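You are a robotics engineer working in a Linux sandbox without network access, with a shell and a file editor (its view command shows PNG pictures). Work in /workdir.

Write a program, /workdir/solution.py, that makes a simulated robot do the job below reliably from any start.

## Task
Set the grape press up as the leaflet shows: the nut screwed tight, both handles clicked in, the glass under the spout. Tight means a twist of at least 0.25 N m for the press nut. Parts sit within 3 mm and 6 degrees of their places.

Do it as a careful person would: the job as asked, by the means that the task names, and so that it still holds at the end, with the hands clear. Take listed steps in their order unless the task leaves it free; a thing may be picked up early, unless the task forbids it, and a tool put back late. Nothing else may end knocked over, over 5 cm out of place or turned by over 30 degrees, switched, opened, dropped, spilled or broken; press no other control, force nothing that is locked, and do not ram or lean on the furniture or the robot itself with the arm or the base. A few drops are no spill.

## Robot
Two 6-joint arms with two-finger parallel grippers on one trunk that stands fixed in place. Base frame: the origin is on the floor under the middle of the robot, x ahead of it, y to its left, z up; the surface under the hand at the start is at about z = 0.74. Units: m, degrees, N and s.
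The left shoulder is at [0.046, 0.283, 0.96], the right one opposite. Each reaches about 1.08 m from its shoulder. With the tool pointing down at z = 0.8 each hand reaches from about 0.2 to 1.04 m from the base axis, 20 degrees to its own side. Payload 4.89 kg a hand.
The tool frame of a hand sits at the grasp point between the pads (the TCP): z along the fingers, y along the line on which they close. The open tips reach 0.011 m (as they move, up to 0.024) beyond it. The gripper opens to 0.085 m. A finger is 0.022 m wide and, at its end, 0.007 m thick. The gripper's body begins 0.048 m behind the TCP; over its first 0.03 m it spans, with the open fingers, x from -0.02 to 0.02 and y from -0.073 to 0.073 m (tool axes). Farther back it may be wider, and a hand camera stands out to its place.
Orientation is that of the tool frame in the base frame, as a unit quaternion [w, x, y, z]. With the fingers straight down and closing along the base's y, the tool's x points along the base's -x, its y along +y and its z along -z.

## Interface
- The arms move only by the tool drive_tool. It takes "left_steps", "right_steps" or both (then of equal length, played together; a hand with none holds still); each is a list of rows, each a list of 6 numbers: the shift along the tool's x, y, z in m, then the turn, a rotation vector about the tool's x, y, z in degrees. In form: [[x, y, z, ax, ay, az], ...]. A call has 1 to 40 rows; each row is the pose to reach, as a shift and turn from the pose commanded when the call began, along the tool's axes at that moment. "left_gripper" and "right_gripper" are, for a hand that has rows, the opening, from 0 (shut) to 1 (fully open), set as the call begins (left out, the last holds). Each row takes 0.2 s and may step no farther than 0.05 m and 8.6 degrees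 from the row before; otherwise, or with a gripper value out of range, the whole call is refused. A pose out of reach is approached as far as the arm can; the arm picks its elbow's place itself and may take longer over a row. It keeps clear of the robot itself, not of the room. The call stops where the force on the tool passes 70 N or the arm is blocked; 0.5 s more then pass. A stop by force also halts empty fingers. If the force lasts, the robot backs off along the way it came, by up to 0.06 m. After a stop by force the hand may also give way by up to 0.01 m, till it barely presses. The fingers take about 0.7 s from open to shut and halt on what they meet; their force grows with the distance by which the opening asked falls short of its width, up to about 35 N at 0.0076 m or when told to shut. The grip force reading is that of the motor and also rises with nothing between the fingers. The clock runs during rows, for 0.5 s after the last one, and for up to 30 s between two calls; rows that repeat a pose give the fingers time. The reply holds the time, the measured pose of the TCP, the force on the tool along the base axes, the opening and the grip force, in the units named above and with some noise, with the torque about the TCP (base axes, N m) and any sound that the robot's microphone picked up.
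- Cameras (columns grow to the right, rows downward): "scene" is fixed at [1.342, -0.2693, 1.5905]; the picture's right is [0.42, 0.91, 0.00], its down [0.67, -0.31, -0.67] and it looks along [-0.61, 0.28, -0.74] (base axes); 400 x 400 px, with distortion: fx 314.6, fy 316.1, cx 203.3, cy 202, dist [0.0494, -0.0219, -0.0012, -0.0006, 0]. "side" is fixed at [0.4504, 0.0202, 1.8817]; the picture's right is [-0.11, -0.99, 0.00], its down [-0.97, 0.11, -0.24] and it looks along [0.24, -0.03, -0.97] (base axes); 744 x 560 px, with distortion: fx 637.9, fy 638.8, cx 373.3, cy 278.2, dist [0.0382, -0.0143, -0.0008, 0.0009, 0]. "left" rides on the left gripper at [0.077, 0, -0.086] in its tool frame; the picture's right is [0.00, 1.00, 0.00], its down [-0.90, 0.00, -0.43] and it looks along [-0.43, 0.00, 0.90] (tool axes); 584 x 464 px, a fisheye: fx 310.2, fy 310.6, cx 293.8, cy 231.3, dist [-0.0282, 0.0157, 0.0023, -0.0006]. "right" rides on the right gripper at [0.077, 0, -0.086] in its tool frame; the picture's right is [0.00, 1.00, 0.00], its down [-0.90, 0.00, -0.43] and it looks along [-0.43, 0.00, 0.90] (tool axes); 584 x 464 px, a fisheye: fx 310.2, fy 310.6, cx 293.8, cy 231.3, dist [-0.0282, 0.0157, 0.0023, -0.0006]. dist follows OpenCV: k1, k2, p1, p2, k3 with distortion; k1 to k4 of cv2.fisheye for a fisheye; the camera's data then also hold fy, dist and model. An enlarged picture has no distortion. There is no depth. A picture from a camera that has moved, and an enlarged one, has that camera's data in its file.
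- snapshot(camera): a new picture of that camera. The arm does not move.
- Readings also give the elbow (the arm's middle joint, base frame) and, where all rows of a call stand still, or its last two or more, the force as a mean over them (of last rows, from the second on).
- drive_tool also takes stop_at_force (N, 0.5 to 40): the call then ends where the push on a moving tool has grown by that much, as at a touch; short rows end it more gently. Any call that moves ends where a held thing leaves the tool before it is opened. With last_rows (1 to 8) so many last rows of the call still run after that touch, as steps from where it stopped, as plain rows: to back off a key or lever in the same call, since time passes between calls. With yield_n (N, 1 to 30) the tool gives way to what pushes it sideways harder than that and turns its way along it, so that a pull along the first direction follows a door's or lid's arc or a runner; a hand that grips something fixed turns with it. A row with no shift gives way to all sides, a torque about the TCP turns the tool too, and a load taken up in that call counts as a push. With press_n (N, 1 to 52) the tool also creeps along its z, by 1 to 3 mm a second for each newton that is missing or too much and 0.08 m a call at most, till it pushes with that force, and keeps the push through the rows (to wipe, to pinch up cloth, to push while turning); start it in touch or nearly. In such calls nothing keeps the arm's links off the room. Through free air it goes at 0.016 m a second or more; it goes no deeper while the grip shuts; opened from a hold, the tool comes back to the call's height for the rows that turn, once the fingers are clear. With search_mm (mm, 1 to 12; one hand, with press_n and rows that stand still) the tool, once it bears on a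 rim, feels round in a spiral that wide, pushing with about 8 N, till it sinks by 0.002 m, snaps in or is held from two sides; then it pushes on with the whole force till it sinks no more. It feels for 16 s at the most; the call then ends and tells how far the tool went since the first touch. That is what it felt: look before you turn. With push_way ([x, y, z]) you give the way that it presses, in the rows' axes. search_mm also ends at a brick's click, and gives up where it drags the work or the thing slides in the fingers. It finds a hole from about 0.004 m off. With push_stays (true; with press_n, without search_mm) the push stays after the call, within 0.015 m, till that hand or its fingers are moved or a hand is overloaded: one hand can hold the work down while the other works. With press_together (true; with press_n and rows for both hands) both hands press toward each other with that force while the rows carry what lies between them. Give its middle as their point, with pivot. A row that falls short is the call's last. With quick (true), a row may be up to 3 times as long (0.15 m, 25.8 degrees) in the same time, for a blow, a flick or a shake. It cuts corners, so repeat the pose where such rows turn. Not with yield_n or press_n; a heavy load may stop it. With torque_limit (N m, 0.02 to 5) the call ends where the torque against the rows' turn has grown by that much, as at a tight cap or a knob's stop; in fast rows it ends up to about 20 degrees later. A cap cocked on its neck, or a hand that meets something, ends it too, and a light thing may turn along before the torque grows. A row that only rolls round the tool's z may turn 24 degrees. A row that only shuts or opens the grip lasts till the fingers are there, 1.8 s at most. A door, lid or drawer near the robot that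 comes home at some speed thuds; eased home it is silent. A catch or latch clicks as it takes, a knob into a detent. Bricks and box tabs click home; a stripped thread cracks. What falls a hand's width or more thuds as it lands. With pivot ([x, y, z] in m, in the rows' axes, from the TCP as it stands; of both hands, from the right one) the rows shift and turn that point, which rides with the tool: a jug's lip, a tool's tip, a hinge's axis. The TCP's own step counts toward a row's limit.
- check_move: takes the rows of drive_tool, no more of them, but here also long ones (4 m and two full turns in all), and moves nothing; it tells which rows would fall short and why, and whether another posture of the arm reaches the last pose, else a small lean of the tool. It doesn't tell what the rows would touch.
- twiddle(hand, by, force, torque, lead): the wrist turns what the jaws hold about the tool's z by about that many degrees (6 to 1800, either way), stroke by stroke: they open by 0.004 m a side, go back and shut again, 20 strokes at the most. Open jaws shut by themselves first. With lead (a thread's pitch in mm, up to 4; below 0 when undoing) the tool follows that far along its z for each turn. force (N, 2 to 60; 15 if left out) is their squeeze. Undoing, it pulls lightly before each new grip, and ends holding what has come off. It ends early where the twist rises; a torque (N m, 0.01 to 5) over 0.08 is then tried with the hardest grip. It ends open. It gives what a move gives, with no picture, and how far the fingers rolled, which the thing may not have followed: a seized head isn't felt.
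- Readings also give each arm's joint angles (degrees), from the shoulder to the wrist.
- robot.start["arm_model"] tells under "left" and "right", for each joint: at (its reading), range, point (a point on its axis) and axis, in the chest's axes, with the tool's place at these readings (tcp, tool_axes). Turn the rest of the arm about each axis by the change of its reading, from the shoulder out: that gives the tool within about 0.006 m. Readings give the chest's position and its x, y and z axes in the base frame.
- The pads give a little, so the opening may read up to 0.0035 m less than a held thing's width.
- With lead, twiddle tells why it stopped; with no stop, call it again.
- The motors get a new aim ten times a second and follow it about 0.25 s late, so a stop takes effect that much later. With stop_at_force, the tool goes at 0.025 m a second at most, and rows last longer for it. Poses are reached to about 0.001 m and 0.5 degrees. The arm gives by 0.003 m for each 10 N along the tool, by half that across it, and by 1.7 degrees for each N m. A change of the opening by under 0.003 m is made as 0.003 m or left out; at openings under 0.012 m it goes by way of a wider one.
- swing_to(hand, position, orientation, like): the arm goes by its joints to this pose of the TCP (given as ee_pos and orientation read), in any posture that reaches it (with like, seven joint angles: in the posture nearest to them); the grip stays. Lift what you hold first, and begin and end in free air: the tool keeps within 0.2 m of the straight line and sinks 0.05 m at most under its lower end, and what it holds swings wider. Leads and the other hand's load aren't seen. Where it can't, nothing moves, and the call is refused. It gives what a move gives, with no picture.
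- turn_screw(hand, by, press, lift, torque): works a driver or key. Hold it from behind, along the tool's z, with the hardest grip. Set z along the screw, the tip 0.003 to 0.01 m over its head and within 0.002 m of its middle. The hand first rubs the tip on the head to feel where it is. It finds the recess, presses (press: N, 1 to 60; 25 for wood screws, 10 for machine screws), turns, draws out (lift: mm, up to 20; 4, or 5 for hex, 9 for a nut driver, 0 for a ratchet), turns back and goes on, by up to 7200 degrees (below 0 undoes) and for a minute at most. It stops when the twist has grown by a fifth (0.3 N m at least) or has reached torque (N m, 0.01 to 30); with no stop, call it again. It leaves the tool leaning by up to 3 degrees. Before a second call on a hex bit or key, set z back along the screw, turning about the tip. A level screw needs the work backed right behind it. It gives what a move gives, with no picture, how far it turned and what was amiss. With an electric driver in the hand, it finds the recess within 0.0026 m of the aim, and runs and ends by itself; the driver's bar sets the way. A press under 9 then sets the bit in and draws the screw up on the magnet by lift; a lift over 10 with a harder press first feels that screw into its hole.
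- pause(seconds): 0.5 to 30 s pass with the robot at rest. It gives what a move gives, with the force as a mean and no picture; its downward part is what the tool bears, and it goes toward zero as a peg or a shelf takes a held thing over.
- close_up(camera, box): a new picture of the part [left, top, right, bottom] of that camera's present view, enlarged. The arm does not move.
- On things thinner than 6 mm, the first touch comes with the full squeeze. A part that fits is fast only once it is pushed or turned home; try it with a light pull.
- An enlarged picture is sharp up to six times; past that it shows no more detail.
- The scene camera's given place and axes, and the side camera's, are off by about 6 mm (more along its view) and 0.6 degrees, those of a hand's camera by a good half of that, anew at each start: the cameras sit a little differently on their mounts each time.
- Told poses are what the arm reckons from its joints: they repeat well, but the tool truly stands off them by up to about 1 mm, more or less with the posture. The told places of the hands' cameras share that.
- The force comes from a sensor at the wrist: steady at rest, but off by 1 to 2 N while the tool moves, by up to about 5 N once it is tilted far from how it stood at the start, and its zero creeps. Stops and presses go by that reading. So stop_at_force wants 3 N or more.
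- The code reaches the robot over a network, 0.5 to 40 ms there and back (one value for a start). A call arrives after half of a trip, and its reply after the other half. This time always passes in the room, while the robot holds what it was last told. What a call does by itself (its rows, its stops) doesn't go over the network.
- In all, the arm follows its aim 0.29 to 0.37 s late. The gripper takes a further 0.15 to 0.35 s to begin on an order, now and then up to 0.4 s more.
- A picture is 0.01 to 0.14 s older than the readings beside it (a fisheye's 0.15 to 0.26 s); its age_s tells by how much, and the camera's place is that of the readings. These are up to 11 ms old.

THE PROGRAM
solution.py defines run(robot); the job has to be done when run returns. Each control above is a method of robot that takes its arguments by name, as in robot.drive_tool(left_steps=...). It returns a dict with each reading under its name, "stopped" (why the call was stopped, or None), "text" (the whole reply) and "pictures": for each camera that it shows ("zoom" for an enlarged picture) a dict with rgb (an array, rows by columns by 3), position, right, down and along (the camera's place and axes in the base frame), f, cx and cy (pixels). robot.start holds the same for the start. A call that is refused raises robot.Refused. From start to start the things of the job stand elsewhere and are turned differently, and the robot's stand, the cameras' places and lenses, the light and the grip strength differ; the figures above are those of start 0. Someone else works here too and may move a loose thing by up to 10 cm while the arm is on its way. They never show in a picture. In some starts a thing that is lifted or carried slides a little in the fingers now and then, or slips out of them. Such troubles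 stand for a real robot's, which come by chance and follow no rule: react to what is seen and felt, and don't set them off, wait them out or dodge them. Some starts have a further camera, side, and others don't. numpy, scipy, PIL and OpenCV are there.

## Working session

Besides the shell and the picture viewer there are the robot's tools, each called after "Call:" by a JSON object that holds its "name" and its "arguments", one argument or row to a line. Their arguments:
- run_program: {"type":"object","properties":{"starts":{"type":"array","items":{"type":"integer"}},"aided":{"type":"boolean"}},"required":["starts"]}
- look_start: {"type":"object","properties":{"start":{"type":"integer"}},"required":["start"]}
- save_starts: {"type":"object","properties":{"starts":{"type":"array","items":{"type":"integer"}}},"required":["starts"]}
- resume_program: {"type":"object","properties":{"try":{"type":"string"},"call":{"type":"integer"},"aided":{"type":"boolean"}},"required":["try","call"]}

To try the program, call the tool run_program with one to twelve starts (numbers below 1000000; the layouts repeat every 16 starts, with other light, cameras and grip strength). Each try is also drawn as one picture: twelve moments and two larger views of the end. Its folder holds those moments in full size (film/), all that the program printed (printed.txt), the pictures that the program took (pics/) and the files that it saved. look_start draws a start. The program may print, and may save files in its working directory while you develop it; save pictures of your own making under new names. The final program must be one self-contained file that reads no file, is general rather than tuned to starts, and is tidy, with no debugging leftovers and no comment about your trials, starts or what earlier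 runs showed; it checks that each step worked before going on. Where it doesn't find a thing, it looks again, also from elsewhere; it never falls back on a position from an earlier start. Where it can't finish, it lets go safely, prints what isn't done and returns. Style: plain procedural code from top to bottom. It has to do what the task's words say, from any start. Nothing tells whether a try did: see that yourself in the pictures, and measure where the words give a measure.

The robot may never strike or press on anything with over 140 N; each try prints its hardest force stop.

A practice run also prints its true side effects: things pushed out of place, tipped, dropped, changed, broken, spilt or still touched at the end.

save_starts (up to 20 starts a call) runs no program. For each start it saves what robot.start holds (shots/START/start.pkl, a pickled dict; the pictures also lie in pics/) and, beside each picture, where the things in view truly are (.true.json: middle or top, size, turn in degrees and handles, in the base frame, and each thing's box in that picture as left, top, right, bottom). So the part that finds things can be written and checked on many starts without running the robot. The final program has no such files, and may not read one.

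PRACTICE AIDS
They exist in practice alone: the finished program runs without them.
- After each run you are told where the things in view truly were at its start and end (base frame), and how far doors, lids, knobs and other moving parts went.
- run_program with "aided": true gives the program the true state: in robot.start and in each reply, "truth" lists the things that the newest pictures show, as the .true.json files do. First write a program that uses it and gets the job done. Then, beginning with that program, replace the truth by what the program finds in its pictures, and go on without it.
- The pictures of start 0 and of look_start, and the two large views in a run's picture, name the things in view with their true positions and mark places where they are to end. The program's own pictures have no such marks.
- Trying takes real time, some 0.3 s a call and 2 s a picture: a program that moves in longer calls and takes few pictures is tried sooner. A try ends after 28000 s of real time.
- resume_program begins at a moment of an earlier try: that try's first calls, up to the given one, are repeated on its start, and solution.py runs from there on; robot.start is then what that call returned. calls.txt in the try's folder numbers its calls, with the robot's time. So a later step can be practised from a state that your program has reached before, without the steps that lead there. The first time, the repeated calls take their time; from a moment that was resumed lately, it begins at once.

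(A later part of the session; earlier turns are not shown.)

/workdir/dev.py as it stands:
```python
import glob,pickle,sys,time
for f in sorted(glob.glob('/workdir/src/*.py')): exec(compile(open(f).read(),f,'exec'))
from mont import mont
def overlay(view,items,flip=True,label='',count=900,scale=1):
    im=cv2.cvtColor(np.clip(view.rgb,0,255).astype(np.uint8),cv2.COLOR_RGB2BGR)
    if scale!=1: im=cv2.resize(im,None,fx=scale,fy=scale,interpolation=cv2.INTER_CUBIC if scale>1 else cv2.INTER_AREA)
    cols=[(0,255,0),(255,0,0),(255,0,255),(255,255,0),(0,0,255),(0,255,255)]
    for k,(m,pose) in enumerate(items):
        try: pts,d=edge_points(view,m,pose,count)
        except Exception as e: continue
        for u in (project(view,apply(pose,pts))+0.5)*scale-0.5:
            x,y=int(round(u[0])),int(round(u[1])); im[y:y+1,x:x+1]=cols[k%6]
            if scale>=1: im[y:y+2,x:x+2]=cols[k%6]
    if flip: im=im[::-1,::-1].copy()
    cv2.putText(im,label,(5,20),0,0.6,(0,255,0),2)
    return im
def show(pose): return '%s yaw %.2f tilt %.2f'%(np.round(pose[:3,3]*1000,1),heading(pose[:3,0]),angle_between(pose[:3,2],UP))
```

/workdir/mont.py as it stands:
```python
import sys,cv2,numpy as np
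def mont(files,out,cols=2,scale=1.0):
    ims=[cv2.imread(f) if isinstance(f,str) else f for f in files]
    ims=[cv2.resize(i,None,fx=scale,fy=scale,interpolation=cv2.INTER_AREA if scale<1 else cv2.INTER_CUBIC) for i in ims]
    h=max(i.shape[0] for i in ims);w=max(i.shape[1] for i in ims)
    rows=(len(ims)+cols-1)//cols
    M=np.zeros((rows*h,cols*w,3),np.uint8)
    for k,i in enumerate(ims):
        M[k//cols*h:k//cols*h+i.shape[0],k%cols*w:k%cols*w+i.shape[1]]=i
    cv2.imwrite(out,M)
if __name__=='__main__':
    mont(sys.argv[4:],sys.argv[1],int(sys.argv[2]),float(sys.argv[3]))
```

Call:
{"name": "run_program", "arguments": {
  "starts": [0,1,2,3,4,5,6,7],
  "aided": true
}}

```text
start 0: the program ran to its end; ended at 97 s after 58 calls; force stops 0; side effects: none; picture: runs/009_start0/film.png
truly, at the start (base frame, m): grape press middle [0.666, -0.011, 0.853], turned 177.0 degrees; half round board middle [0.611, 0.258, 0.759], turned 96.0 degrees; half round board middle [0.622, -0.211, 0.764], turned -40.0 degrees; notched block middle [0.823, 0.386, 0.761], turned 0.0 degrees; notched block middle [0.761, -0.249, 0.761], turned 66.0 degrees; notched block middle [0.819, 0.333, 0.761], turned -172.0 degrees; notched block middle [0.908, -0.163, 0.761], turned 131.0 degrees; thrust plate middle [0.635, 0.381, 0.761], turned -88.0 degrees; brass grate middle [0.78, -0.352, 0.771], turned -90.0 degrees; tasting glass middle [0.618, -0.375, 0.773], turned -168.0 degrees; press nut middle [0.857, -0.39, 0.764], turned -173.0 degrees; press handle middle [0.919, 0.285, 0.761], turned 116.0 degrees; press handle middle [0.88, 0.233, 0.761], turned 163.0 degrees; pale press parts board middle [0.785, 0.278, 0.754], turned -89.0 degrees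; dark press parts board middle [0.78, -0.282, 0.752], turned -90.0 degrees
truly, at the end (base frame, m): grape press middle [0.666, -0.011, 0.853], turned 177.0 degrees; half round board middle [0.611, 0.258, 0.759], turned 96.0 degrees; half round board middle [0.622, -0.211, 0.764], turned -40.0 degrees; notched block middle [0.823, 0.386, 0.761], turned 0.0 degrees; notched block middle [0.761, -0.249, 0.761], turned 66.0 degrees; notched block middle [0.819, 0.333, 0.761], turned -172.0 degrees; notched block middle [0.908, -0.163, 0.761], turned 131.0 degrees; thrust plate middle [0.635, 0.381, 0.761], turned -88.0 degrees; brass grate middle [0.78, -0.352, 0.771], turned -90.0 degrees; tasting glass middle [0.618, -0.375, 0.773], turned -168.0 degrees; press nut middle [0.857, -0.39, 0.764], turned -173.0 degrees; press handle middle [0.919, 0.285, 0.761], turned 116.0 degrees; press handle middle [0.88, 0.233, 0.761], turned 163.0 degrees
96.9

start 1: the program ran to its end; ended at 98 s after 58 calls; force stops 0; side effects: none; picture: runs/009_start1/film.png
truly, at the start (base frame, m): grape press middle [0.657, -0.058, 0.853], turned -178.0 degrees; half round board middle [0.625, 0.206, 0.766], turned -103.0 degrees; half round board middle [0.544, -0.263, 0.754], turned 128.0 degrees; notched block middle [0.705, 0.177, 0.761], turned -90.0 degrees; notched block middle [0.681, -0.272, 0.761], turned -118.0 degrees; notched block middle [0.809, 0.186, 0.761], turned 38.0 degrees; notched block middle [0.854, -0.267, 0.761], turned -133.0 degrees; thrust plate middle [0.656, 0.339, 0.762], turned 142.0 degrees; brass grate middle [0.737, -0.401, 0.771], turned -96.0 degrees; tasting glass middle [0.652, -0.393, 0.778], turned -96.0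 degrees; press nut middle [0.825, -0.417, 0.764], turned 2.0 degrees; press handle middle [0.883, 0.3, 0.756], turned -11.0 degrees; press handle middle [0.796, 0.301, 0.761], turned -136.0 degrees; pale press parts board middle [0.73, 0.232, 0.754], turned -90.0 degrees; dark press parts board middle [0.743, -0.332, 0.752], turned -96.0 degrees
truly, at the end (base frame, m): grape press middle [0.657, -0.058, 0.853], turned -178.0 degrees; half round board middle [0.625, 0.206, 0.766], turned -103.0 degrees; half round board middle [0.544, -0.263, 0.754], turned 128.0 degrees; notched block middle [0.705, 0.177, 0.761], turned -90.0 degrees; notched block middle [0.681, -0.272, 0.761], turned -118.0 degrees; notched block middle [0.809, 0.186, 0.761], turned 38.0 degrees; notched block middle [0.854, -0.267, 0.761], turned -133.0 degrees; thrust plate middle [0.656, 0.339, 0.762], turned 142.0 degrees; brass grate middle [0.737, -0.401, 0.771], turned -96.0 degrees; tasting glass middle [0.652, -0.393, 0.778], turned -96.0 degrees; press nut middle [0.825, -0.417, 0.764], turned 2.0 degrees; press handle middle [0.883, 0.3, 0.756], turned -11.0 degrees; press handle middle [0.796, 0.301, 0.761], turned -136.0 degrees
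97.6

start 2: the program ran to its end; ended at 100 s after 58 calls; force stops 0; side effects: none; picture: runs/009_start2/film.png
truly, at the start (base frame, m): grape press middle [0.647, 0.052, 0.853], turned -1.0 degrees; half round board middle [0.497, 0.238, 0.76], turned 46.0 degrees; half round board middle [0.561, -0.135, 0.766], turned -168.0 degrees; notched block middle [0.81, 0.28, 0.761], turned 48.0 degrees; notched block middle [0.803, -0.204, 0.761], turned 92.0 degrees; notched block middle [0.795, 0.4, 0.761], turned 136.0 degrees; notched block middle [0.716, -0.213, 0.761], turned 91.0 degrees; thrust plate middle [0.543, 0.393, 0.762], turned 166.0 degrees; brass grate middle [0.662, -0.299, 0.771], turned -93.0 degrees; tasting glass middle [0.526, -0.31, 0.778], turned -156.0 degrees; press nut middle [0.799, -0.327, 0.764], turned 25.0 degrees; press handle middle [0.691, 0.28, 0.761], turned 165.0 degrees; press handle middle [0.745, 0.252, 0.761], turned -169.0 degrees; dark press parts board middle [0.665, -0.229, 0.752], turned -93.0 degrees; pale press parts board middle [0.68, 0.332, 0.754], turned -90.0 degrees
truly, at the end (base frame, m): grape press middle [0.647, 0.052, 0.853], turned -1.0 degrees; half round board middle [0.497, 0.238, 0.76], turned 46.0 degrees; half round board middle [0.561, -0.135, 0.766], turned -168.0 degrees; notched block middle [0.81, 0.28, 0.761], turned 48.0 degrees; notched block middle [0.803, -0.204, 0.761], turned 92.0 degrees; notched block middle [0.795, 0.4, 0.761], turned 136.0 degrees; notched block middle [0.716, -0.213, 0.761], turned 91.0 degrees; thrust plate middle [0.543, 0.393, 0.762], turned 166.0 degrees; brass grate middle [0.662, -0.299, 0.771], turned -93.0 degrees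; tasting glass middle [0.526, -0.31, 0.778], turned -156.0 degrees; press nut middle [0.799, -0.327, 0.764], turned 25.0 degrees; press handle middle [0.691, 0.28, 0.761], turned 165.0 degrees; press handle middle [0.745, 0.252, 0.761], turned -169.0 degrees; pale press parts board middle [0.68, 0.332, 0.754], turned -90.0 degrees
100.1

start 3: the program ran to its end; ended at 97 s after 58 calls; force stops 0; side effects: none; picture: runs/009_start3/film.png
truly, at the start (base frame, m): grape press middle [0.63, 0.1, 0.853], turned -90.0 degrees; half round board middle [0.491, 0.363, 0.766], turned -19.0 degrees; half round board middle [0.442, -0.081, 0.754], turned 87.0 degrees; notched block middle [0.62, 0.342, 0.761], turned 73.0 degrees; notched block middle [0.587, -0.093, 0.761], turned -166.0 degrees; notched block middle [0.765, 0.329, 0.761], turned 60.0 degrees; notched block middle [0.726, -0.269, 0.761], turned 157.0 degrees; thrust plate middle [0.517, 0.471, 0.762], turned 115.0 degrees; brass grate middle [0.63, -0.252, 0.771], turned -90.0 degrees; tasting glass middle [0.532, -0.308, 0.778], turned -72.0 degrees; press nut middle [0.76, -0.14, 0.764], turned -115.0 degrees; press handle middle [0.687, 0.314, 0.761], turned 109.0 degrees; press handle middle [0.698, 0.391, 0.761], turned -166.0 degrees; pale press parts board middle [0.63, 0.382, 0.754], turned -90.0 degrees; dark press parts board middle [0.63, -0.182, 0.752], turned -90.0 degrees; press leaflet middle [0.915, 0.295, 0.873], turned -91.0 degrees
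truly, at the end (base frame, m): grape press middle [0.63, 0.1, 0.853], turned -90.0 degrees; half round board middle [0.491, 0.363, 0.766], turned -19.0 degrees; half round board middle [0.442, -0.081, 0.754], turned 87.0 degrees; notched block middle [0.62, 0.342, 0.761], turned 73.0 degrees; notched block middle [0.587, -0.093, 0.761], turned -166.0 degrees; notched block middle [0.765, 0.329, 0.761], turned 60.0 degrees; notched block middle [0.726, -0.269, 0.761], turned 157.0 degrees; thrust plate middle [0.517, 0.471, 0.762], turned 115.0 degrees; brass grate middle [0.63, -0.252, 0.771], turned -90.0 degrees; tasting glass middle [0.532, -0.308, 0.778], turned -72.0 degrees; press nut middle [0.76, -0.14, 0.764], turned -115.0 degrees; press handle middle [0.687, 0.314, 0.761], turned 109.0 degrees; press handle middle [0.698, 0.391, 0.761], turned -166.0 degrees; pale press parts board middle [0.63, 0.382, 0.754], turned -90.0 degrees
97.0

start 4: the program ran to its end; ended at 83 s after 57 calls; force stops 0; side effects: none; picture: runs/009_start4/film.png
truly, at the start (base frame, m): grape press middle [0.78, 0.0, 0.853], turned -90.0 degrees; half round board middle [0.637, 0.224, 0.766], turned -114.0 degrees; half round board middle [0.659, -0.242, 0.766], turned 30.0 degrees; notched block middle [0.845, 0.401, 0.761], turned 47.0 degrees; notched block middle [0.753, -0.235, 0.761], turned -89.0 degrees; notched block middle [0.852, 0.23, 0.761], turned 59.0 degrees; notched block middle [0.834, -0.208, 0.761], turned 151.0 degrees; thrust plate middle [0.592, 0.373, 0.757], turned 98.0 degrees; brass grate middle [0.779, -0.36, 0.771], turned -89.0 degrees; tasting glass middle [0.617, -0.407, 0.773], turned -28.0 degrees; press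 nut middle [0.934, -0.353, 0.762], turned 141.0 degrees; press handle middle [0.798, 0.316, 0.761], turned 111.0 degrees; press handle middle [0.783, 0.264, 0.761], turned 172.0 degrees; pale press parts board middle [0.768, 0.295, 0.754], turned -91.0 degrees
truly, at the end (base frame, m): grape press middle [0.78, 0.0, 0.853], turned -90.0 degrees; half round board middle [0.637, 0.224, 0.766], turned -114.0 degrees; half round board middle [0.659, -0.242, 0.766], turned 30.0 degrees; notched block middle [0.845, 0.401, 0.761], turned 47.0 degrees; notched block middle [0.753, -0.235, 0.761], turned -89.0 degrees; notched block middle [0.852, 0.23, 0.761], turned 59.0 degrees; notched block middle [0.834, -0.208, 0.761], turned 151.0 degrees; thrust plate middle [0.592, 0.373, 0.757], turned 98.0 degrees; brass grate middle [0.779, -0.36, 0.771], turned -89.0 degrees; tasting glass middle [0.617, -0.407, 0.773], turned -28.0 degrees; press nut middle [0.934, -0.353, 0.762], turned 141.0 degrees; press handle middle [0.798, 0.316, 0.761], turned 111.0 degrees; press handle middle [0.783, 0.264, 0.761], turned 172.0 degrees
83.3

start 5: the program ran to its end; ended at 88 s after 57 calls; force stops 0; side effects: none; picture: runs/009_start5/film.png
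truly, at the start (base frame, m): grape press middle [0.764, -0.055, 0.853], turned -90.0 degrees; half round board middle [0.574, 0.122, 0.762], turned -77.0 degrees; half round board middle [0.571, -0.224, 0.764], turned 2.0 degrees; notched block middle [0.86, 0.341, 0.761], turned -89.0 degrees; notched block middle [0.773, -0.337, 0.761], turned 179.0 degrees; notched block middle [0.867, 0.18, 0.761], turned 72.0 degrees; notched block middle [0.737, -0.253, 0.761], turned -90.0 degrees; thrust plate middle [0.594, 0.37, 0.76], turned -134.0 degrees; brass grate middle [0.73, -0.402, 0.771], turned -90.0 degrees; tasting glass middle [0.653, -0.436, 0.778], turned 101.0 degrees; press nut middle [0.848, -0.283, 0.764], turned -7.0 degrees; press handle middle [0.671, 0.241, 0.761], turned -168.0 degrees; press handle middle [0.674, 0.127, 0.761], turned 85.0 degrees; pale press parts board middle [0.739, 0.239, 0.754], turned -93.0 degrees; dark press parts board middle [0.73, -0.332, 0.752], turned -90.0 degrees; press leaflet middle [1.022, 0.123, 0.873], turned -91.0 degrees
truly, at the end (base frame, m): grape press middle [0.716, -0.057, 0.853], turned -92.0 degrees; half round board middle [0.574, 0.122, 0.762], turned -77.0 degrees; half round board middle [0.571, -0.224, 0.764], turned 2.0 degrees; notched block middle [0.86, 0.341, 0.761], turned -89.0 degrees; notched block middle [0.773, -0.337, 0.761], turned 179.0 degrees; notched block middle [0.867, 0.18, 0.761], turned 72.0 degrees; notched block middle [0.737, -0.253, 0.761], turned -90.0 degrees; thrust plate middle [0.594, 0.37, 0.76], turned -134.0 degrees; brass grate middle [0.73, -0.402, 0.771], turned -90.0 degrees; tasting glass middle [0.653, -0.436, 0.778], turned 101.0 degrees; press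 nut middle [0.848, -0.283, 0.764], turned -7.0 degrees; press handle middle [0.671, 0.241, 0.761], turned -168.0 degrees; press handle middle [0.674, 0.127, 0.761], turned 85.0 degrees
88.2

start 6: the program ran to its end; ended at 87 s after 56 calls; force stops 0; side effects: none; picture: runs/009_start6/film.png
truly, at the start (base frame, m): grape press middle [0.73, 0.1, 0.853], turned -90.0 degrees; half round board middle [0.621, 0.336, 0.766], turned -91.0 degrees; half round board middle [0.607, -0.129, 0.766], turned -147.0 degrees; notched block middle [0.816, 0.47, 0.761], turned 145.0 degrees; notched block middle [0.707, -0.18, 0.761], turned 75.0 degrees; notched block middle [0.885, 0.295, 0.749], turned -101.0 degrees; notched block middle [0.854, -0.109, 0.761], turned 131.0 degrees; thrust plate middle [0.619, 0.469, 0.762], turned -115.0 degrees; brass grate middle [0.737, -0.262, 0.771], turned -90.0 degrees; tasting glass middle [0.603, -0.26, 0.778], turned 37.0 degrees; press nut middle [0.9, -0.243, 0.758], turned -68.0 degrees; press handle middle [0.795, 0.37, 0.761], turned 89.0 degrees; press handle middle [0.822, 0.318, 0.761], turned 76.0 degrees; dark press parts board middle [0.737, -0.192, 0.752], turned -90.0 degrees; pale press parts board middle [0.721, 0.392, 0.754], turned -91.0 degrees
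truly, at the end (base frame, m): grape press middle [0.73, 0.1, 0.853], turned -90.0 degrees; half round board middle [0.621, 0.336, 0.766], turned -91.0 degrees; half round board middle [0.607, -0.129, 0.766], turned -147.0 degrees; notched block middle [0.816, 0.47, 0.761], turned 145.0 degrees; notched block middle [0.707, -0.18, 0.761], turned 75.0 degrees; notched block middle [0.885, 0.295, 0.749], turned -101.0 degrees; notched block middle [0.854, -0.109, 0.761], turned 131.0 degrees; thrust plate middle [0.619, 0.469, 0.762], turned -115.0 degrees; brass grate middle [0.737, -0.262, 0.771], turned -90.0 degrees; tasting glass middle [0.603, -0.26, 0.778], turned 37.0 degrees; press nut middle [0.9, -0.243, 0.758], turned -68.0 degrees; press handle middle [0.795, 0.37, 0.761], turned 89.0 degrees; press handle middle [0.822, 0.318, 0.761], turned 76.0 degrees; pale press parts board middle [0.721, 0.392, 0.754], turned -91.0 degrees
87.4

start 7: the program ran to its end; ended at 96 s after 58 calls; force stops 0; side effects: none; picture: runs/009_start7/film.png
truly, at the start (base frame, m): grape press middle [0.687, -0.034, 0.853], turned -177.0 degrees; half round board middle [0.638, 0.2, 0.766], turned -149.0 degrees; half round board middle [0.634, -0.311, 0.766], turned 123.0 degrees; notched block middle [0.749, 0.215, 0.761], turned 84.0 degrees; notched block middle [0.885, -0.454, 0.761], turned -117.0 degrees; notched block middle [0.864, 0.097, 0.76], turned -86.0 degrees; notched block middle [0.879, -0.244, 0.761], turned 96.0 degrees; thrust plate middle [0.631, 0.337, 0.761], turned 141.0 degrees; brass grate middle [0.749, -0.412, 0.771], turned -87.0 degrees; tasting glass middle [0.638, -0.459, 0.778], turned -22.0 degrees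; press nut middle [0.758, -0.243, 0.764], turned -94.0 degrees; press handle middle [0.885, 0.234, 0.761], turned 77.0 degrees; press handle middle [0.909, 0.168, 0.761], turned 155.0 degrees; dark press parts board middle [0.745, -0.342, 0.752], turned -87.0 degrees; pale press parts board middle [0.78, 0.232, 0.754], turned -90.0 degrees
truly, at the end (base frame, m): grape press middle [0.687, -0.034, 0.853], turned -177.0 degrees; half round board middle [0.638, 0.2, 0.766], turned -149.0 degrees; half round board middle [0.634, -0.311, 0.766], turned 123.0 degrees; notched block middle [0.749, 0.215, 0.761], turned 84.0 degrees; notched block middle [0.885, -0.454, 0.761], turned -117.0 degrees; notched block middle [0.864, 0.097, 0.76], turned -86.0 degrees; notched block middle [0.879, -0.244, 0.761], turned 96.0 degrees; thrust plate middle [0.631, 0.337, 0.761], turned 141.0 degrees; brass grate middle [0.749, -0.412, 0.771], turned -87.0 degrees; tasting glass middle [0.638, -0.459, 0.778], turned -22.0 degrees; press nut middle [0.758, -0.243, 0.764], turned -94.0 degrees; press handle middle [0.885, 0.234, 0.761], turned 77.0 degrees; press handle middle [0.909, 0.168, 0.761], turned 155.0 degrees
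95.8
```

Call:
{"name": "run_program", "arguments": {
  "starts": [8,9,10,11,12,13,14,15],
  "aided": true
}}

```text
start 8: the program ran to its end; ended at 96 s after 58 calls; force stops 0; side effects: none; picture: runs/010_start8/film.png
truly, at the start (base frame, m): grape press middle [0.671, 0.059, 0.853], turned -9.0 degrees; half round board middle [0.623, 0.266, 0.766], turned -179.0 degrees; half round board middle [0.579, -0.144, 0.766], turned -91.0 degrees; notched block middle [0.842, 0.227, 0.761], turned 178.0 degrees; notched block middle [0.695, -0.174, 0.761], turned -85.0 degrees; notched block middle [0.76, 0.277, 0.761], turned -90.0 degrees; notched block middle [0.754, -0.154, 0.761], turned -112.0 degrees; thrust plate middle [0.659, 0.393, 0.762], turned -111.0 degrees; brass grate middle [0.73, -0.296, 0.771], turned -85.0 degrees; tasting glass middle [0.553, -0.304, 0.766], turned -153.0 degrees; press nut middle [0.888, -0.236, 0.758], turned -116.0 degrees; press handle middle [0.82, 0.431, 0.761], turned -146.0 degrees; press handle middle [0.72, 0.265, 0.761], turned 142.0 degrees; dark press parts board middle [0.725, -0.226, 0.752], turned -85.0 degrees
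truly, at the end (base frame, m): grape press middle [0.671, 0.059, 0.853], turned -9.0 degrees; half round board middle [0.623, 0.266, 0.766], turned -179.0 degrees; half round board middle [0.579, -0.144, 0.766], turned -91.0 degrees; notched block middle [0.842, 0.227, 0.761], turned 178.0 degrees; notched block middle [0.695, -0.174, 0.761], turned -85.0 degrees; notched block middle [0.76, 0.277, 0.761], turned -90.0 degrees; notched block middle [0.754, -0.154, 0.761], turned -112.0 degrees; thrust plate middle [0.659, 0.393, 0.762], turned -111.0 degrees; brass grate middle [0.73, -0.296, 0.771], turned -85.0 degrees; tasting glass middle [0.553, -0.304, 0.766], turned -153.0 degrees; press nut middle [0.888, -0.236, 0.758], turned -116.0 degrees; press handle middle [0.82, 0.431, 0.761], turned -146.0 degrees; press handle middle [0.72, 0.265, 0.761], turned 142.0 degrees
96.0

start 9: the program ran to its end; ended at 98 s after 58 calls; force stops 0; side effects: none; picture: runs/010_start9/film.png
truly, at the start (base frame, m): grape press middle [0.68, -0.05, 0.853], turned -90.0 degrees; half round board middle [0.559, 0.188, 0.766], turned -91.0 degrees; half round board middle [0.511, -0.31, 0.763], turned -174.0 degrees; notched block middle [0.634, 0.19, 0.761], turned -91.0 degrees; notched block middle [0.651, -0.314, 0.761], turned 121.0 degrees; notched block middle [0.777, 0.316, 0.761], turned -172.0 degrees; notched block middle [0.731, -0.25, 0.761], turned -100.0 degrees; thrust plate middle [0.538, 0.341, 0.762], turned 82.0 degrees; brass grate middle [0.679, -0.408, 0.771], turned -88.0 degrees; tasting glass middle [0.51, -0.453, 0.766], turned 52.0 degrees; press nut middle [0.811, -0.426, 0.764], turned -176.0 degrees; press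 handle middle [0.727, 0.159, 0.761], turned 122.0 degrees; press handle middle [0.681, 0.248, 0.761], turned -173.0 degrees; pale press parts board middle [0.66, 0.244, 0.754], turned -91.0 degrees; dark press parts board middle [0.677, -0.338, 0.752], turned -88.0 degrees; press leaflet middle [0.958, 0.083, 0.873], turned -90.0 degrees
truly, at the end (base frame, m): grape press middle [0.68, -0.05, 0.853], turned -90.0 degrees; half round board middle [0.559, 0.188, 0.766], turned -91.0 degrees; half round board middle [0.511, -0.31, 0.763], turned -174.0 degrees; notched block middle [0.634, 0.19, 0.761], turned -91.0 degrees; notched block middle [0.651, -0.314, 0.761], turned 121.0 degrees; notched block middle [0.777, 0.316, 0.761], turned -172.0 degrees; notched block middle [0.731, -0.25, 0.761], turned -100.0 degrees; thrust plate middle [0.538, 0.341, 0.762], turned 82.0 degrees; brass grate middle [0.679, -0.408, 0.771], turned -88.0 degrees; tasting glass middle [0.51, -0.453, 0.766], turned 52.0 degrees; press nut middle [0.811, -0.426, 0.764], turned -176.0 degrees; press handle middle [0.727, 0.159, 0.761], turned 122.0 degrees; press handle middle [0.681, 0.248, 0.761], turned -173.0 degrees; dark press parts board middle [0.677, -0.338, 0.752], turned -88.0 degrees
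98.4

start 10: the program ran to its end; ended at 99 s after 58 calls; force stops 0; side effects: none; picture: runs/010_start10/film.png
truly, at the start (base frame, m): grape press middle [0.692, -0.07, 0.853], turned -176.0 degrees; half round board middle [0.563, 0.148, 0.763], turned 4.0 degrees; half round board middle [0.614, -0.3, 0.766], turned -3.0 degrees; notched block middle [0.762, 0.343, 0.761], turned 173.0 degrees; notched block middle [0.746, -0.258, 0.761], turned -73.0 degrees; notched block middle [0.752, 0.226, 0.761], turned 95.0 degrees; notched block middle [0.843, -0.264, 0.761], turned 163.0 degrees; thrust plate middle [0.586, 0.31, 0.762], turned -163.0 degrees; brass grate middle [0.745, -0.406, 0.771], turned -90.0 degrees; tasting glass middle [0.603, -0.412, 0.778], turned 179.0 degrees; press nut middle [0.879, -0.408, 0.764], turned -10.0 degrees; press handle middle [0.796, 0.178, 0.761], turned 116.0 degrees; press handle middle [0.907, 0.236, 0.749], turned 28.0 degrees; pale press parts board middle [0.726, 0.233, 0.754], turned -90.0 degrees; dark press parts board middle [0.746, -0.336, 0.752], turned -90.0 degrees
truly, at the end (base frame, m): grape press middle [0.638, -0.064, 0.853], turned -176.0 degrees; half round board middle [0.563, 0.148, 0.763], turned 4.0 degrees; half round board middle [0.614, -0.3, 0.766], turned -3.0 degrees; notched block middle [0.762, 0.343, 0.761], turned 173.0 degrees; notched block middle [0.746, -0.258, 0.761], turned -73.0 degrees; notched block middle [0.752, 0.226, 0.761], turned 95.0 degrees; notched block middle [0.843, -0.264, 0.761], turned 163.0 degrees; thrust plate middle [0.586, 0.31, 0.762], turned -163.0 degrees; brass grate middle [0.745, -0.406, 0.771], turned -90.0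 degrees; tasting glass middle [0.603, -0.412, 0.778], turned 179.0 degrees; press nut middle [0.879, -0.408, 0.764], turned -10.0 degrees; press handle middle [0.796, 0.178, 0.761], turned 116.0 degrees; press handle middle [0.907, 0.236, 0.749], turned 28.0 degrees
98.7

start 11: the program ran to its end; ended at 100 s after 58 calls; force stops 0; side effects: none; picture: runs/010_start11/film.png
truly, at the start (base frame, m): grape press middle [0.582, 0.043, 0.853], turned -2.0 degrees; half round board middle [0.478, 0.305, 0.766], turned 10.0 degrees; half round board middle [0.435, -0.226, 0.754], turned -149.0 degrees; notched block middle [0.64, 0.458, 0.761], turned -50.0 degrees; notched block middle [0.653, -0.18, 0.761], turned -9.0 degrees; notched block middle [0.683, 0.239, 0.761], turned 155.0 degrees; notched block middle [0.782, -0.182, 0.759], turned 15.0 degrees; thrust plate middle [0.5, 0.471, 0.762], turned 125.0 degrees; brass grate middle [0.62, -0.301, 0.771], turned -94.0 degrees; tasting glass middle [0.502, -0.348, 0.778], turned 110.0 degrees; press nut middle [0.747, -0.317, 0.764], turned 85.0 degrees; press handle middle [0.765, 0.449, 0.756], turned 60.0 degrees; press handle middle [0.604, 0.364, 0.761], turned 124.0 degrees; dark press parts board middle [0.624, -0.231, 0.752], turned -94.0 degrees; pale press parts board middle [0.609, 0.352, 0.754], turned -91.0 degrees
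truly, at the end (base frame, m): grape press middle [0.535, 0.095, 0.853], turned -2.0 degrees; half round board middle [0.478, 0.305, 0.766], turned 10.0 degrees; half round board middle [0.435, -0.226, 0.754], turned -149.0 degrees; notched block middle [0.64, 0.458, 0.761], turned -50.0 degrees; notched block middle [0.653, -0.18, 0.761], turned -9.0 degrees; notched block middle [0.683, 0.239, 0.761], turned 155.0 degrees; notched block middle [0.782, -0.182, 0.759], turned 15.0 degrees; thrust plate middle [0.5, 0.471, 0.762], turned 125.0 degrees; brass grate middle [0.62, -0.301, 0.771], turned -94.0 degrees; tasting glass middle [0.502, -0.348, 0.778], turned 110.0 degrees; press nut middle [0.747, -0.317, 0.764], turned 85.0 degrees; press handle middle [0.765, 0.449, 0.756], turned 60.0 degrees; press handle middle [0.604, 0.364, 0.761], turned 124.0 degrees; pale press parts board middle [0.609, 0.352, 0.754], turned -91.0 degrees
99.5

start 12: the program ran to its end; ended at 88 s after 56 calls; force stops 0; side effects: none; picture: runs/010_start12/film.png
truly, at the start (base frame, m): grape press middle [0.738, -0.121, 0.853], turned 0.0 degrees; half round board middle [0.556, 0.106, 0.762], turned -172.0 degrees; half round board middle [0.522, -0.38, 0.76], turned 175.0 degrees; notched block middle [0.681, 0.123, 0.761], turned 35.0 degrees; notched block middle [0.73, -0.349, 0.761], turned 44.0 degrees; notched block middle [0.77, 0.167, 0.761], turned 98.0 degrees; notched block middle [0.83, -0.332, 0.761], turned 39.0 degrees; thrust plate middle [0.659, 0.273, 0.762], turned -28.0 degrees; brass grate middle [0.711, -0.44, 0.771], turned -88.0 degrees; tasting glass middle [0.626, -0.474, 0.778], turned -132.0 degrees; press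 nut middle [0.752, -0.512, 0.758], turned -176.0 degrees; press handle middle [0.852, 0.116, 0.761], turned 162.0 degrees; press handle middle [0.795, 0.302, 0.761], turned -179.0 degrees; dark press parts board middle [0.708, -0.37, 0.752], turned -88.0 degrees; pale press parts board middle [0.73, 0.174, 0.754], turned -91.0 degrees
truly, at the end (base frame, m): grape press middle [0.738, -0.121, 0.853], turned 0.0 degrees; half round board middle [0.556, 0.106, 0.762], turned -172.0 degrees; half round board middle [0.522, -0.38, 0.76], turned 175.0 degrees; notched block middle [0.681, 0.123, 0.761], turned 35.0 degrees; notched block middle [0.73, -0.349, 0.761], turned 44.0 degrees; notched block middle [0.77, 0.167, 0.761], turned 98.0 degrees; notched block middle [0.83, -0.332, 0.761], turned 39.0 degrees; thrust plate middle [0.659, 0.273, 0.762], turned -28.0 degrees; brass grate middle [0.711, -0.44, 0.771], turned -88.0 degrees; tasting glass middle [0.626, -0.474, 0.778], turned -132.0 degrees; press nut middle [0.752, -0.512, 0.758], turned -176.0 degrees; press handle middle [0.852, 0.116, 0.761], turned 162.0 degrees; press handle middle [0.795, 0.302, 0.761], turned -179.0 degrees; dark press parts board middle [0.708, -0.37, 0.752], turned -88.0 degrees
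87.7

start 13: the program ran to its end; ended at 98 s after 58 calls; force stops 0; side effects: none; picture: runs/010_start13/film.png
truly, at the start (base frame, m): grape press middle [0.63, 0.1, 0.853], turned -90.0 degrees; half round board middle [0.447, 0.265, 0.76], turned 103.0 degrees; half round board middle [0.492, -0.092, 0.766], turned 89.0 degrees; notched block middle [0.668, 0.343, 0.761], turned -18.0 degrees; notched block middle [0.77, -0.047, 0.76], turned -121.0 degrees; notched block middle [0.792, 0.302, 0.749], turned 97.0 degrees; notched block middle [0.708, -0.138, 0.761], turned 158.0 degrees; thrust plate middle [0.446, 0.494, 0.758], turned 6.0 degrees; brass grate middle [0.63, -0.252, 0.771], turned -90.0 degrees; tasting glass middle [0.458, -0.246, 0.766], turned -109.0 degrees; press nut middle [0.75, -0.237, 0.764], turned -177.0 degrees; press handle middle [0.646, 0.438, 0.761], turned 161.0 degrees; press handle middle [0.578, 0.43, 0.761], turned -178.0 degrees; pale press parts board middle [0.613, 0.394, 0.754], turned -88.0 degrees; dark press parts board middle [0.63, -0.182, 0.752], turned -90.0 degrees; press leaflet middle [0.928, 0.303, 0.873], turned -93.0 degrees
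truly, at the end (base frame, m): grape press middle [0.63, 0.1, 0.853], turned -90.0 degrees; half round board middle [0.447, 0.265, 0.76], turned 103.0 degrees; half round board middle [0.492, -0.092, 0.766], turned 89.0 degrees; notched block middle [0.668, 0.343, 0.761], turned -18.0 degrees; notched block middle [0.77, -0.047, 0.76], turned -121.0 degrees; notched block middle [0.792, 0.302, 0.749], turned 97.0 degrees; notched block middle [0.708, -0.138, 0.761], turned 158.0 degrees; thrust plate middle [0.446, 0.494, 0.758], turned 6.0 degrees; brass grate middle [0.63, -0.252, 0.771], turned -90.0 degrees; tasting glass middle [0.458, -0.246, 0.766], turned -109.0 degrees; press nut middle [0.75, -0.237, 0.764], turned -177.0 degrees; press handle middle [0.646, 0.438, 0.761], turned 161.0 degrees; press handle middle [0.578, 0.43, 0.761], turned -178.0 degrees; pale press parts board middle [0.613, 0.394, 0.754], turned -88.0 degrees
98.4

start 14: the program ran to its end; ended at 96 s after 58 calls; force stops 0; side effects: none; picture: runs/010_start14/film.png
truly, at the start (base frame, m): grape press middle [0.68, -0.05, 0.853], turned -90.0 degrees; half round board middle [0.489, 0.165, 0.754], turned -100.0 degrees; half round board middle [0.503, -0.233, 0.761], turned 112.0 degrees; notched block middle [0.757, 0.334, 0.761], turned -85.0 degrees; notched block middle [0.635, -0.308, 0.761], turned 94.0 degrees; notched block middle [0.685, 0.218, 0.761], turned 3.0 degrees; notched block middle [0.803, -0.275, 0.761], turned -150.0 degrees; thrust plate middle [0.529, 0.293, 0.761], turned -146.0 degrees; brass grate middle [0.662, -0.414, 0.771], turned -92.0 degrees; tasting glass middle [0.544, -0.417, 0.778], turned -124.0 degrees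; press nut middle [0.769, -0.458, 0.764], turned -45.0 degrees; press handle middle [0.68, 0.262, 0.761], turned -135.0 degrees; press handle middle [0.804, 0.334, 0.761], turned -163.0 degrees; dark press parts board middle [0.665, -0.344, 0.752], turned -92.0 degrees; pale press parts board middle [0.68, 0.232, 0.754], turned -90.0 degrees
truly, at the end (base frame, m): grape press middle [0.68, -0.05, 0.853], turned -90.0 degrees; half round board middle [0.489, 0.165, 0.754], turned -100.0 degrees; half round board middle [0.503, -0.233, 0.761], turned 112.0 degrees; notched block middle [0.757, 0.334, 0.761], turned -85.0 degrees; notched block middle [0.635, -0.308, 0.761], turned 94.0 degrees; notched block middle [0.685, 0.218, 0.761], turned 3.0 degrees; notched block middle [0.803, -0.275, 0.761], turned -150.0 degrees; thrust plate middle [0.529, 0.293, 0.761], turned -146.0 degrees; brass grate middle [0.662, -0.414, 0.771], turned -92.0 degrees; tasting glass middle [0.544, -0.417, 0.778], turned -124.0 degrees; press nut middle [0.769, -0.458, 0.764], turned -45.0 degrees; press handle middle [0.68, 0.262, 0.761], turned -135.0 degrees; press handle middle [0.804, 0.334, 0.761], turned -163.0 degrees; dark press parts board middle [0.665, -0.344, 0.752], turned -92.0 degrees
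96.3

start 15: the program ran to its end; ended at 99 s after 58 calls; force stops 0; side effects: none; picture: runs/010_start15/film.png
truly, at the start (base frame, m): grape press middle [0.63, -0.05, 0.853], turned -90.0 degrees; half round board middle [0.49, 0.189, 0.766], turned 133.0 degrees; half round board middle [0.488, -0.313, 0.766], turned -38.0 degrees; notched block middle [0.718, 0.212, 0.761], turned 84.0 degrees; notched block middle [0.777, -0.44, 0.761], turned -11.0 degrees; notched block middle [0.613, 0.205, 0.761], turned 160.0 degrees; notched block middle [0.682, -0.247, 0.761], turned 163.0 degrees; thrust plate middle [0.519, 0.345, 0.762], turned -5.0 degrees; brass grate middle [0.63, -0.402, 0.771], turned -90.0 degrees; tasting glass middle [0.552, -0.442, 0.778], turned -78.0 degrees; press nut middle [0.743, -0.351, 0.764], turned -17.0 degrees; press handle middle [0.59, 0.288, 0.761], turned -156.0 degrees; press handle middle [0.692, 0.304, 0.761], turned 103.0 degrees; dark press parts board middle [0.63, -0.332, 0.752], turned -90.0 degrees; pale press parts board middle [0.614, 0.237, 0.754], turned -89.0 degrees; press leaflet middle [0.924, 0.09, 0.873], turned -88.0 degrees
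truly, at the end (base frame, m): grape press middle [0.63, -0.05, 0.853], turned -90.0 degrees; half round board middle [0.49, 0.189, 0.766], turned 133.0 degrees; half round board middle [0.488, -0.313, 0.766], turned -38.0 degrees; notched block middle [0.718, 0.212, 0.761], turned 84.0 degrees; notched block middle [0.777, -0.44, 0.761], turned -11.0 degrees; notched block middle [0.613, 0.205, 0.761], turned 160.0 degrees; notched block middle [0.682, -0.247, 0.761], turned 163.0 degrees; thrust plate middle [0.519, 0.345, 0.762], turned -5.0 degrees; brass grate middle [0.63, -0.402, 0.771], turned -90.0 degrees; tasting glass middle [0.552, -0.442, 0.778], turned -78.0 degrees; press nut middle [0.743, -0.351, 0.764], turned -17.0 degrees; press handle middle [0.59, 0.288, 0.761], turned -156.0 degrees; press handle middle [0.692, 0.304, 0.761], turned 103.0 degrees; dark press parts board middle [0.63, -0.332, 0.752], turned -90.0 degrees
99.0
```

```bash
cd /workdir && ls runs && python - <<'EOF'
from dev import *
import glob
for s in range(16):
    P=pickle.load(open(glob.glob(f'runs/0[01][09]_start{s}/pics.pkl')[0],'rb'))
    last={}
    print(s,''.join(p['hand'][0]+p['name'][0]+' ' for p in P))
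    for i,p in enumerate(P):
        for t in p['truth']:
            c=np.array(t['centre']);old=last.setdefault(t['name'],[])
            if not any(np.linalg.norm(c-o)<0.002 for o in old):
                old.append(c)
                if len(old)>{'notched block':4,'half round board':2,'press handle':2}.get(t['name'],1): print('   moved',i,t['name'],old,p['tool'][:3,3],P[i-1]['tool'][:3,3])
EOF
cat runs/009_start5/calls.txt | cut -c1-200 | head -30
```

```text
002_start0
003_start0
004_start0
005_start0
006_start0
007_start0
008_start0
008_start6
009_start0
009_start1
009_start2
009_start3
009_start4
009_start5
009_start6
009_start7
010_start10
010_start11
010_start12
010_start13
010_start14
010_start15
010_start8
010_start9
0 rf rp rp rp rp rp rp rs rs rs rs rs rs lf lp lp lp lp lp lp ls ls ls ls ls ls 
1 rf rp rp rp rp rp rp rs rs rs rs rs rs lf lp lp lp lp lp lp ls ls ls ls ls ls 
2 rf rp rp rp rp rp rp rs rs rs rs rs rs lf lp lp lp lp lp lp ls ls ls ls ls ls 
3 rf rp rp rp rp rp rp rs rs rs rs rs rs lf lp lp lp lp lp lp ls ls ls ls ls ls 
4 rf rp rp rp rp rp rp rs rs rs rs rs rs lf lp lp lp lp lp lp ls ls ls ls ls ls 
5 rf rp rp rp rp rp rp rs rs rs rs rs rs lf lp lp lp lp lp lp ls ls ls ls ls ls 
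   moved 2 grape press [array([ 0.764, -0.055,  0.853]), array([ 0.716, -0.057,  0.853])] [ 0.7634 -0.1707  1.0123] [ 0.7484 -0.0409  1.0584]
6 rf rp rp rp rp rp rp rs rs rs rs rs rs lf lp lp lp lp lp lp ls ls ls ls ls ls 
7 rf rp rp rp rp rp rp rs rs rs rs rs rs lf lp lp lp lp lp lp ls ls ls ls ls ls 
8 rf rp rp rp rp rp rp rs rs rs rs rs rs lf lp lp lp lp lp lp ls ls ls ls ls ls 
9 rf rp rp rp rp rp rp rs rs rs rs rs rs lf lp lp lp lp lp lp ls ls ls ls ls ls 
10 rf rp rp rp rp rp rp rs rs rs rs rs rs lf lp lp lp lp lp lp ls ls ls ls ls ls 
   moved 2 grape press [array([ 0.692, -0.07 ,  0.853]), array([ 0.638, -0.064,  0.853])] [ 0.7717 -0.1829  1.0132] [ 0.6918 -0.0699  1.0588]
11 rf rp rp rp rp rp rp rs rs rs rs rs rs lf lp lp lp lp lp lp ls ls ls ls ls ls 
   moved 5 grape press [array([0.582, 0.043, 0.853]), array([0.535, 0.095, 0.853])] [0.5017 0.157  1.0121] [0.5802 0.0359 1.0578]
12 rf rp rp rp rp rp rp rs rs rs rs rs rs lf lp lp lp lp lp lp ls ls ls ls ls ls 
13 rf rp rp rp rp rp rp rs rs rs rs rs rs lf lp lp lp lp lp lp ls ls ls ls ls ls 
14 rf rp rp rp rp rp rp rs rs rs rs rs rs lf lp lp lp lp lp lp ls ls ls ls ls ls 
15 rf rp rp rp rp rp rp rs rs rs rs rs rs lf lp lp lp lp lp lp ls ls ls ls ls ls 
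1 3.3 s drive_tool
2 6.2 s drive_tool
3 10.3 s drive_tool
4 10.3 s close_up
5 15.5 s drive_tool
6 17.1 s drive_tool
7 17.1 s close_up
8 21.3 s drive_tool
9 21.3 s close_up
10 24.6 s drive_tool
11 24.6 s close_up
12 27.5 s drive_tool
13 27.5 s close_up
14 30.2 s drive_tool
15 30.2 s close_up
16 33.8 s drive_tool
17 33.8 s close_up
18 38.5 s drive_tool
19 38.5 s close_up
20 40.6 s drive_tool
21 40.6 s close_up
22 42.7 s drive_tool
23 42.7 s close_up
24 44.8 s drive_tool
25 44.8 s close_up
26 46.9 s drive_tool
27 46.9 s close_up
28 49.0 s drive_tool
29 49.1 s close_up
30 51.4 s drive_tool
```

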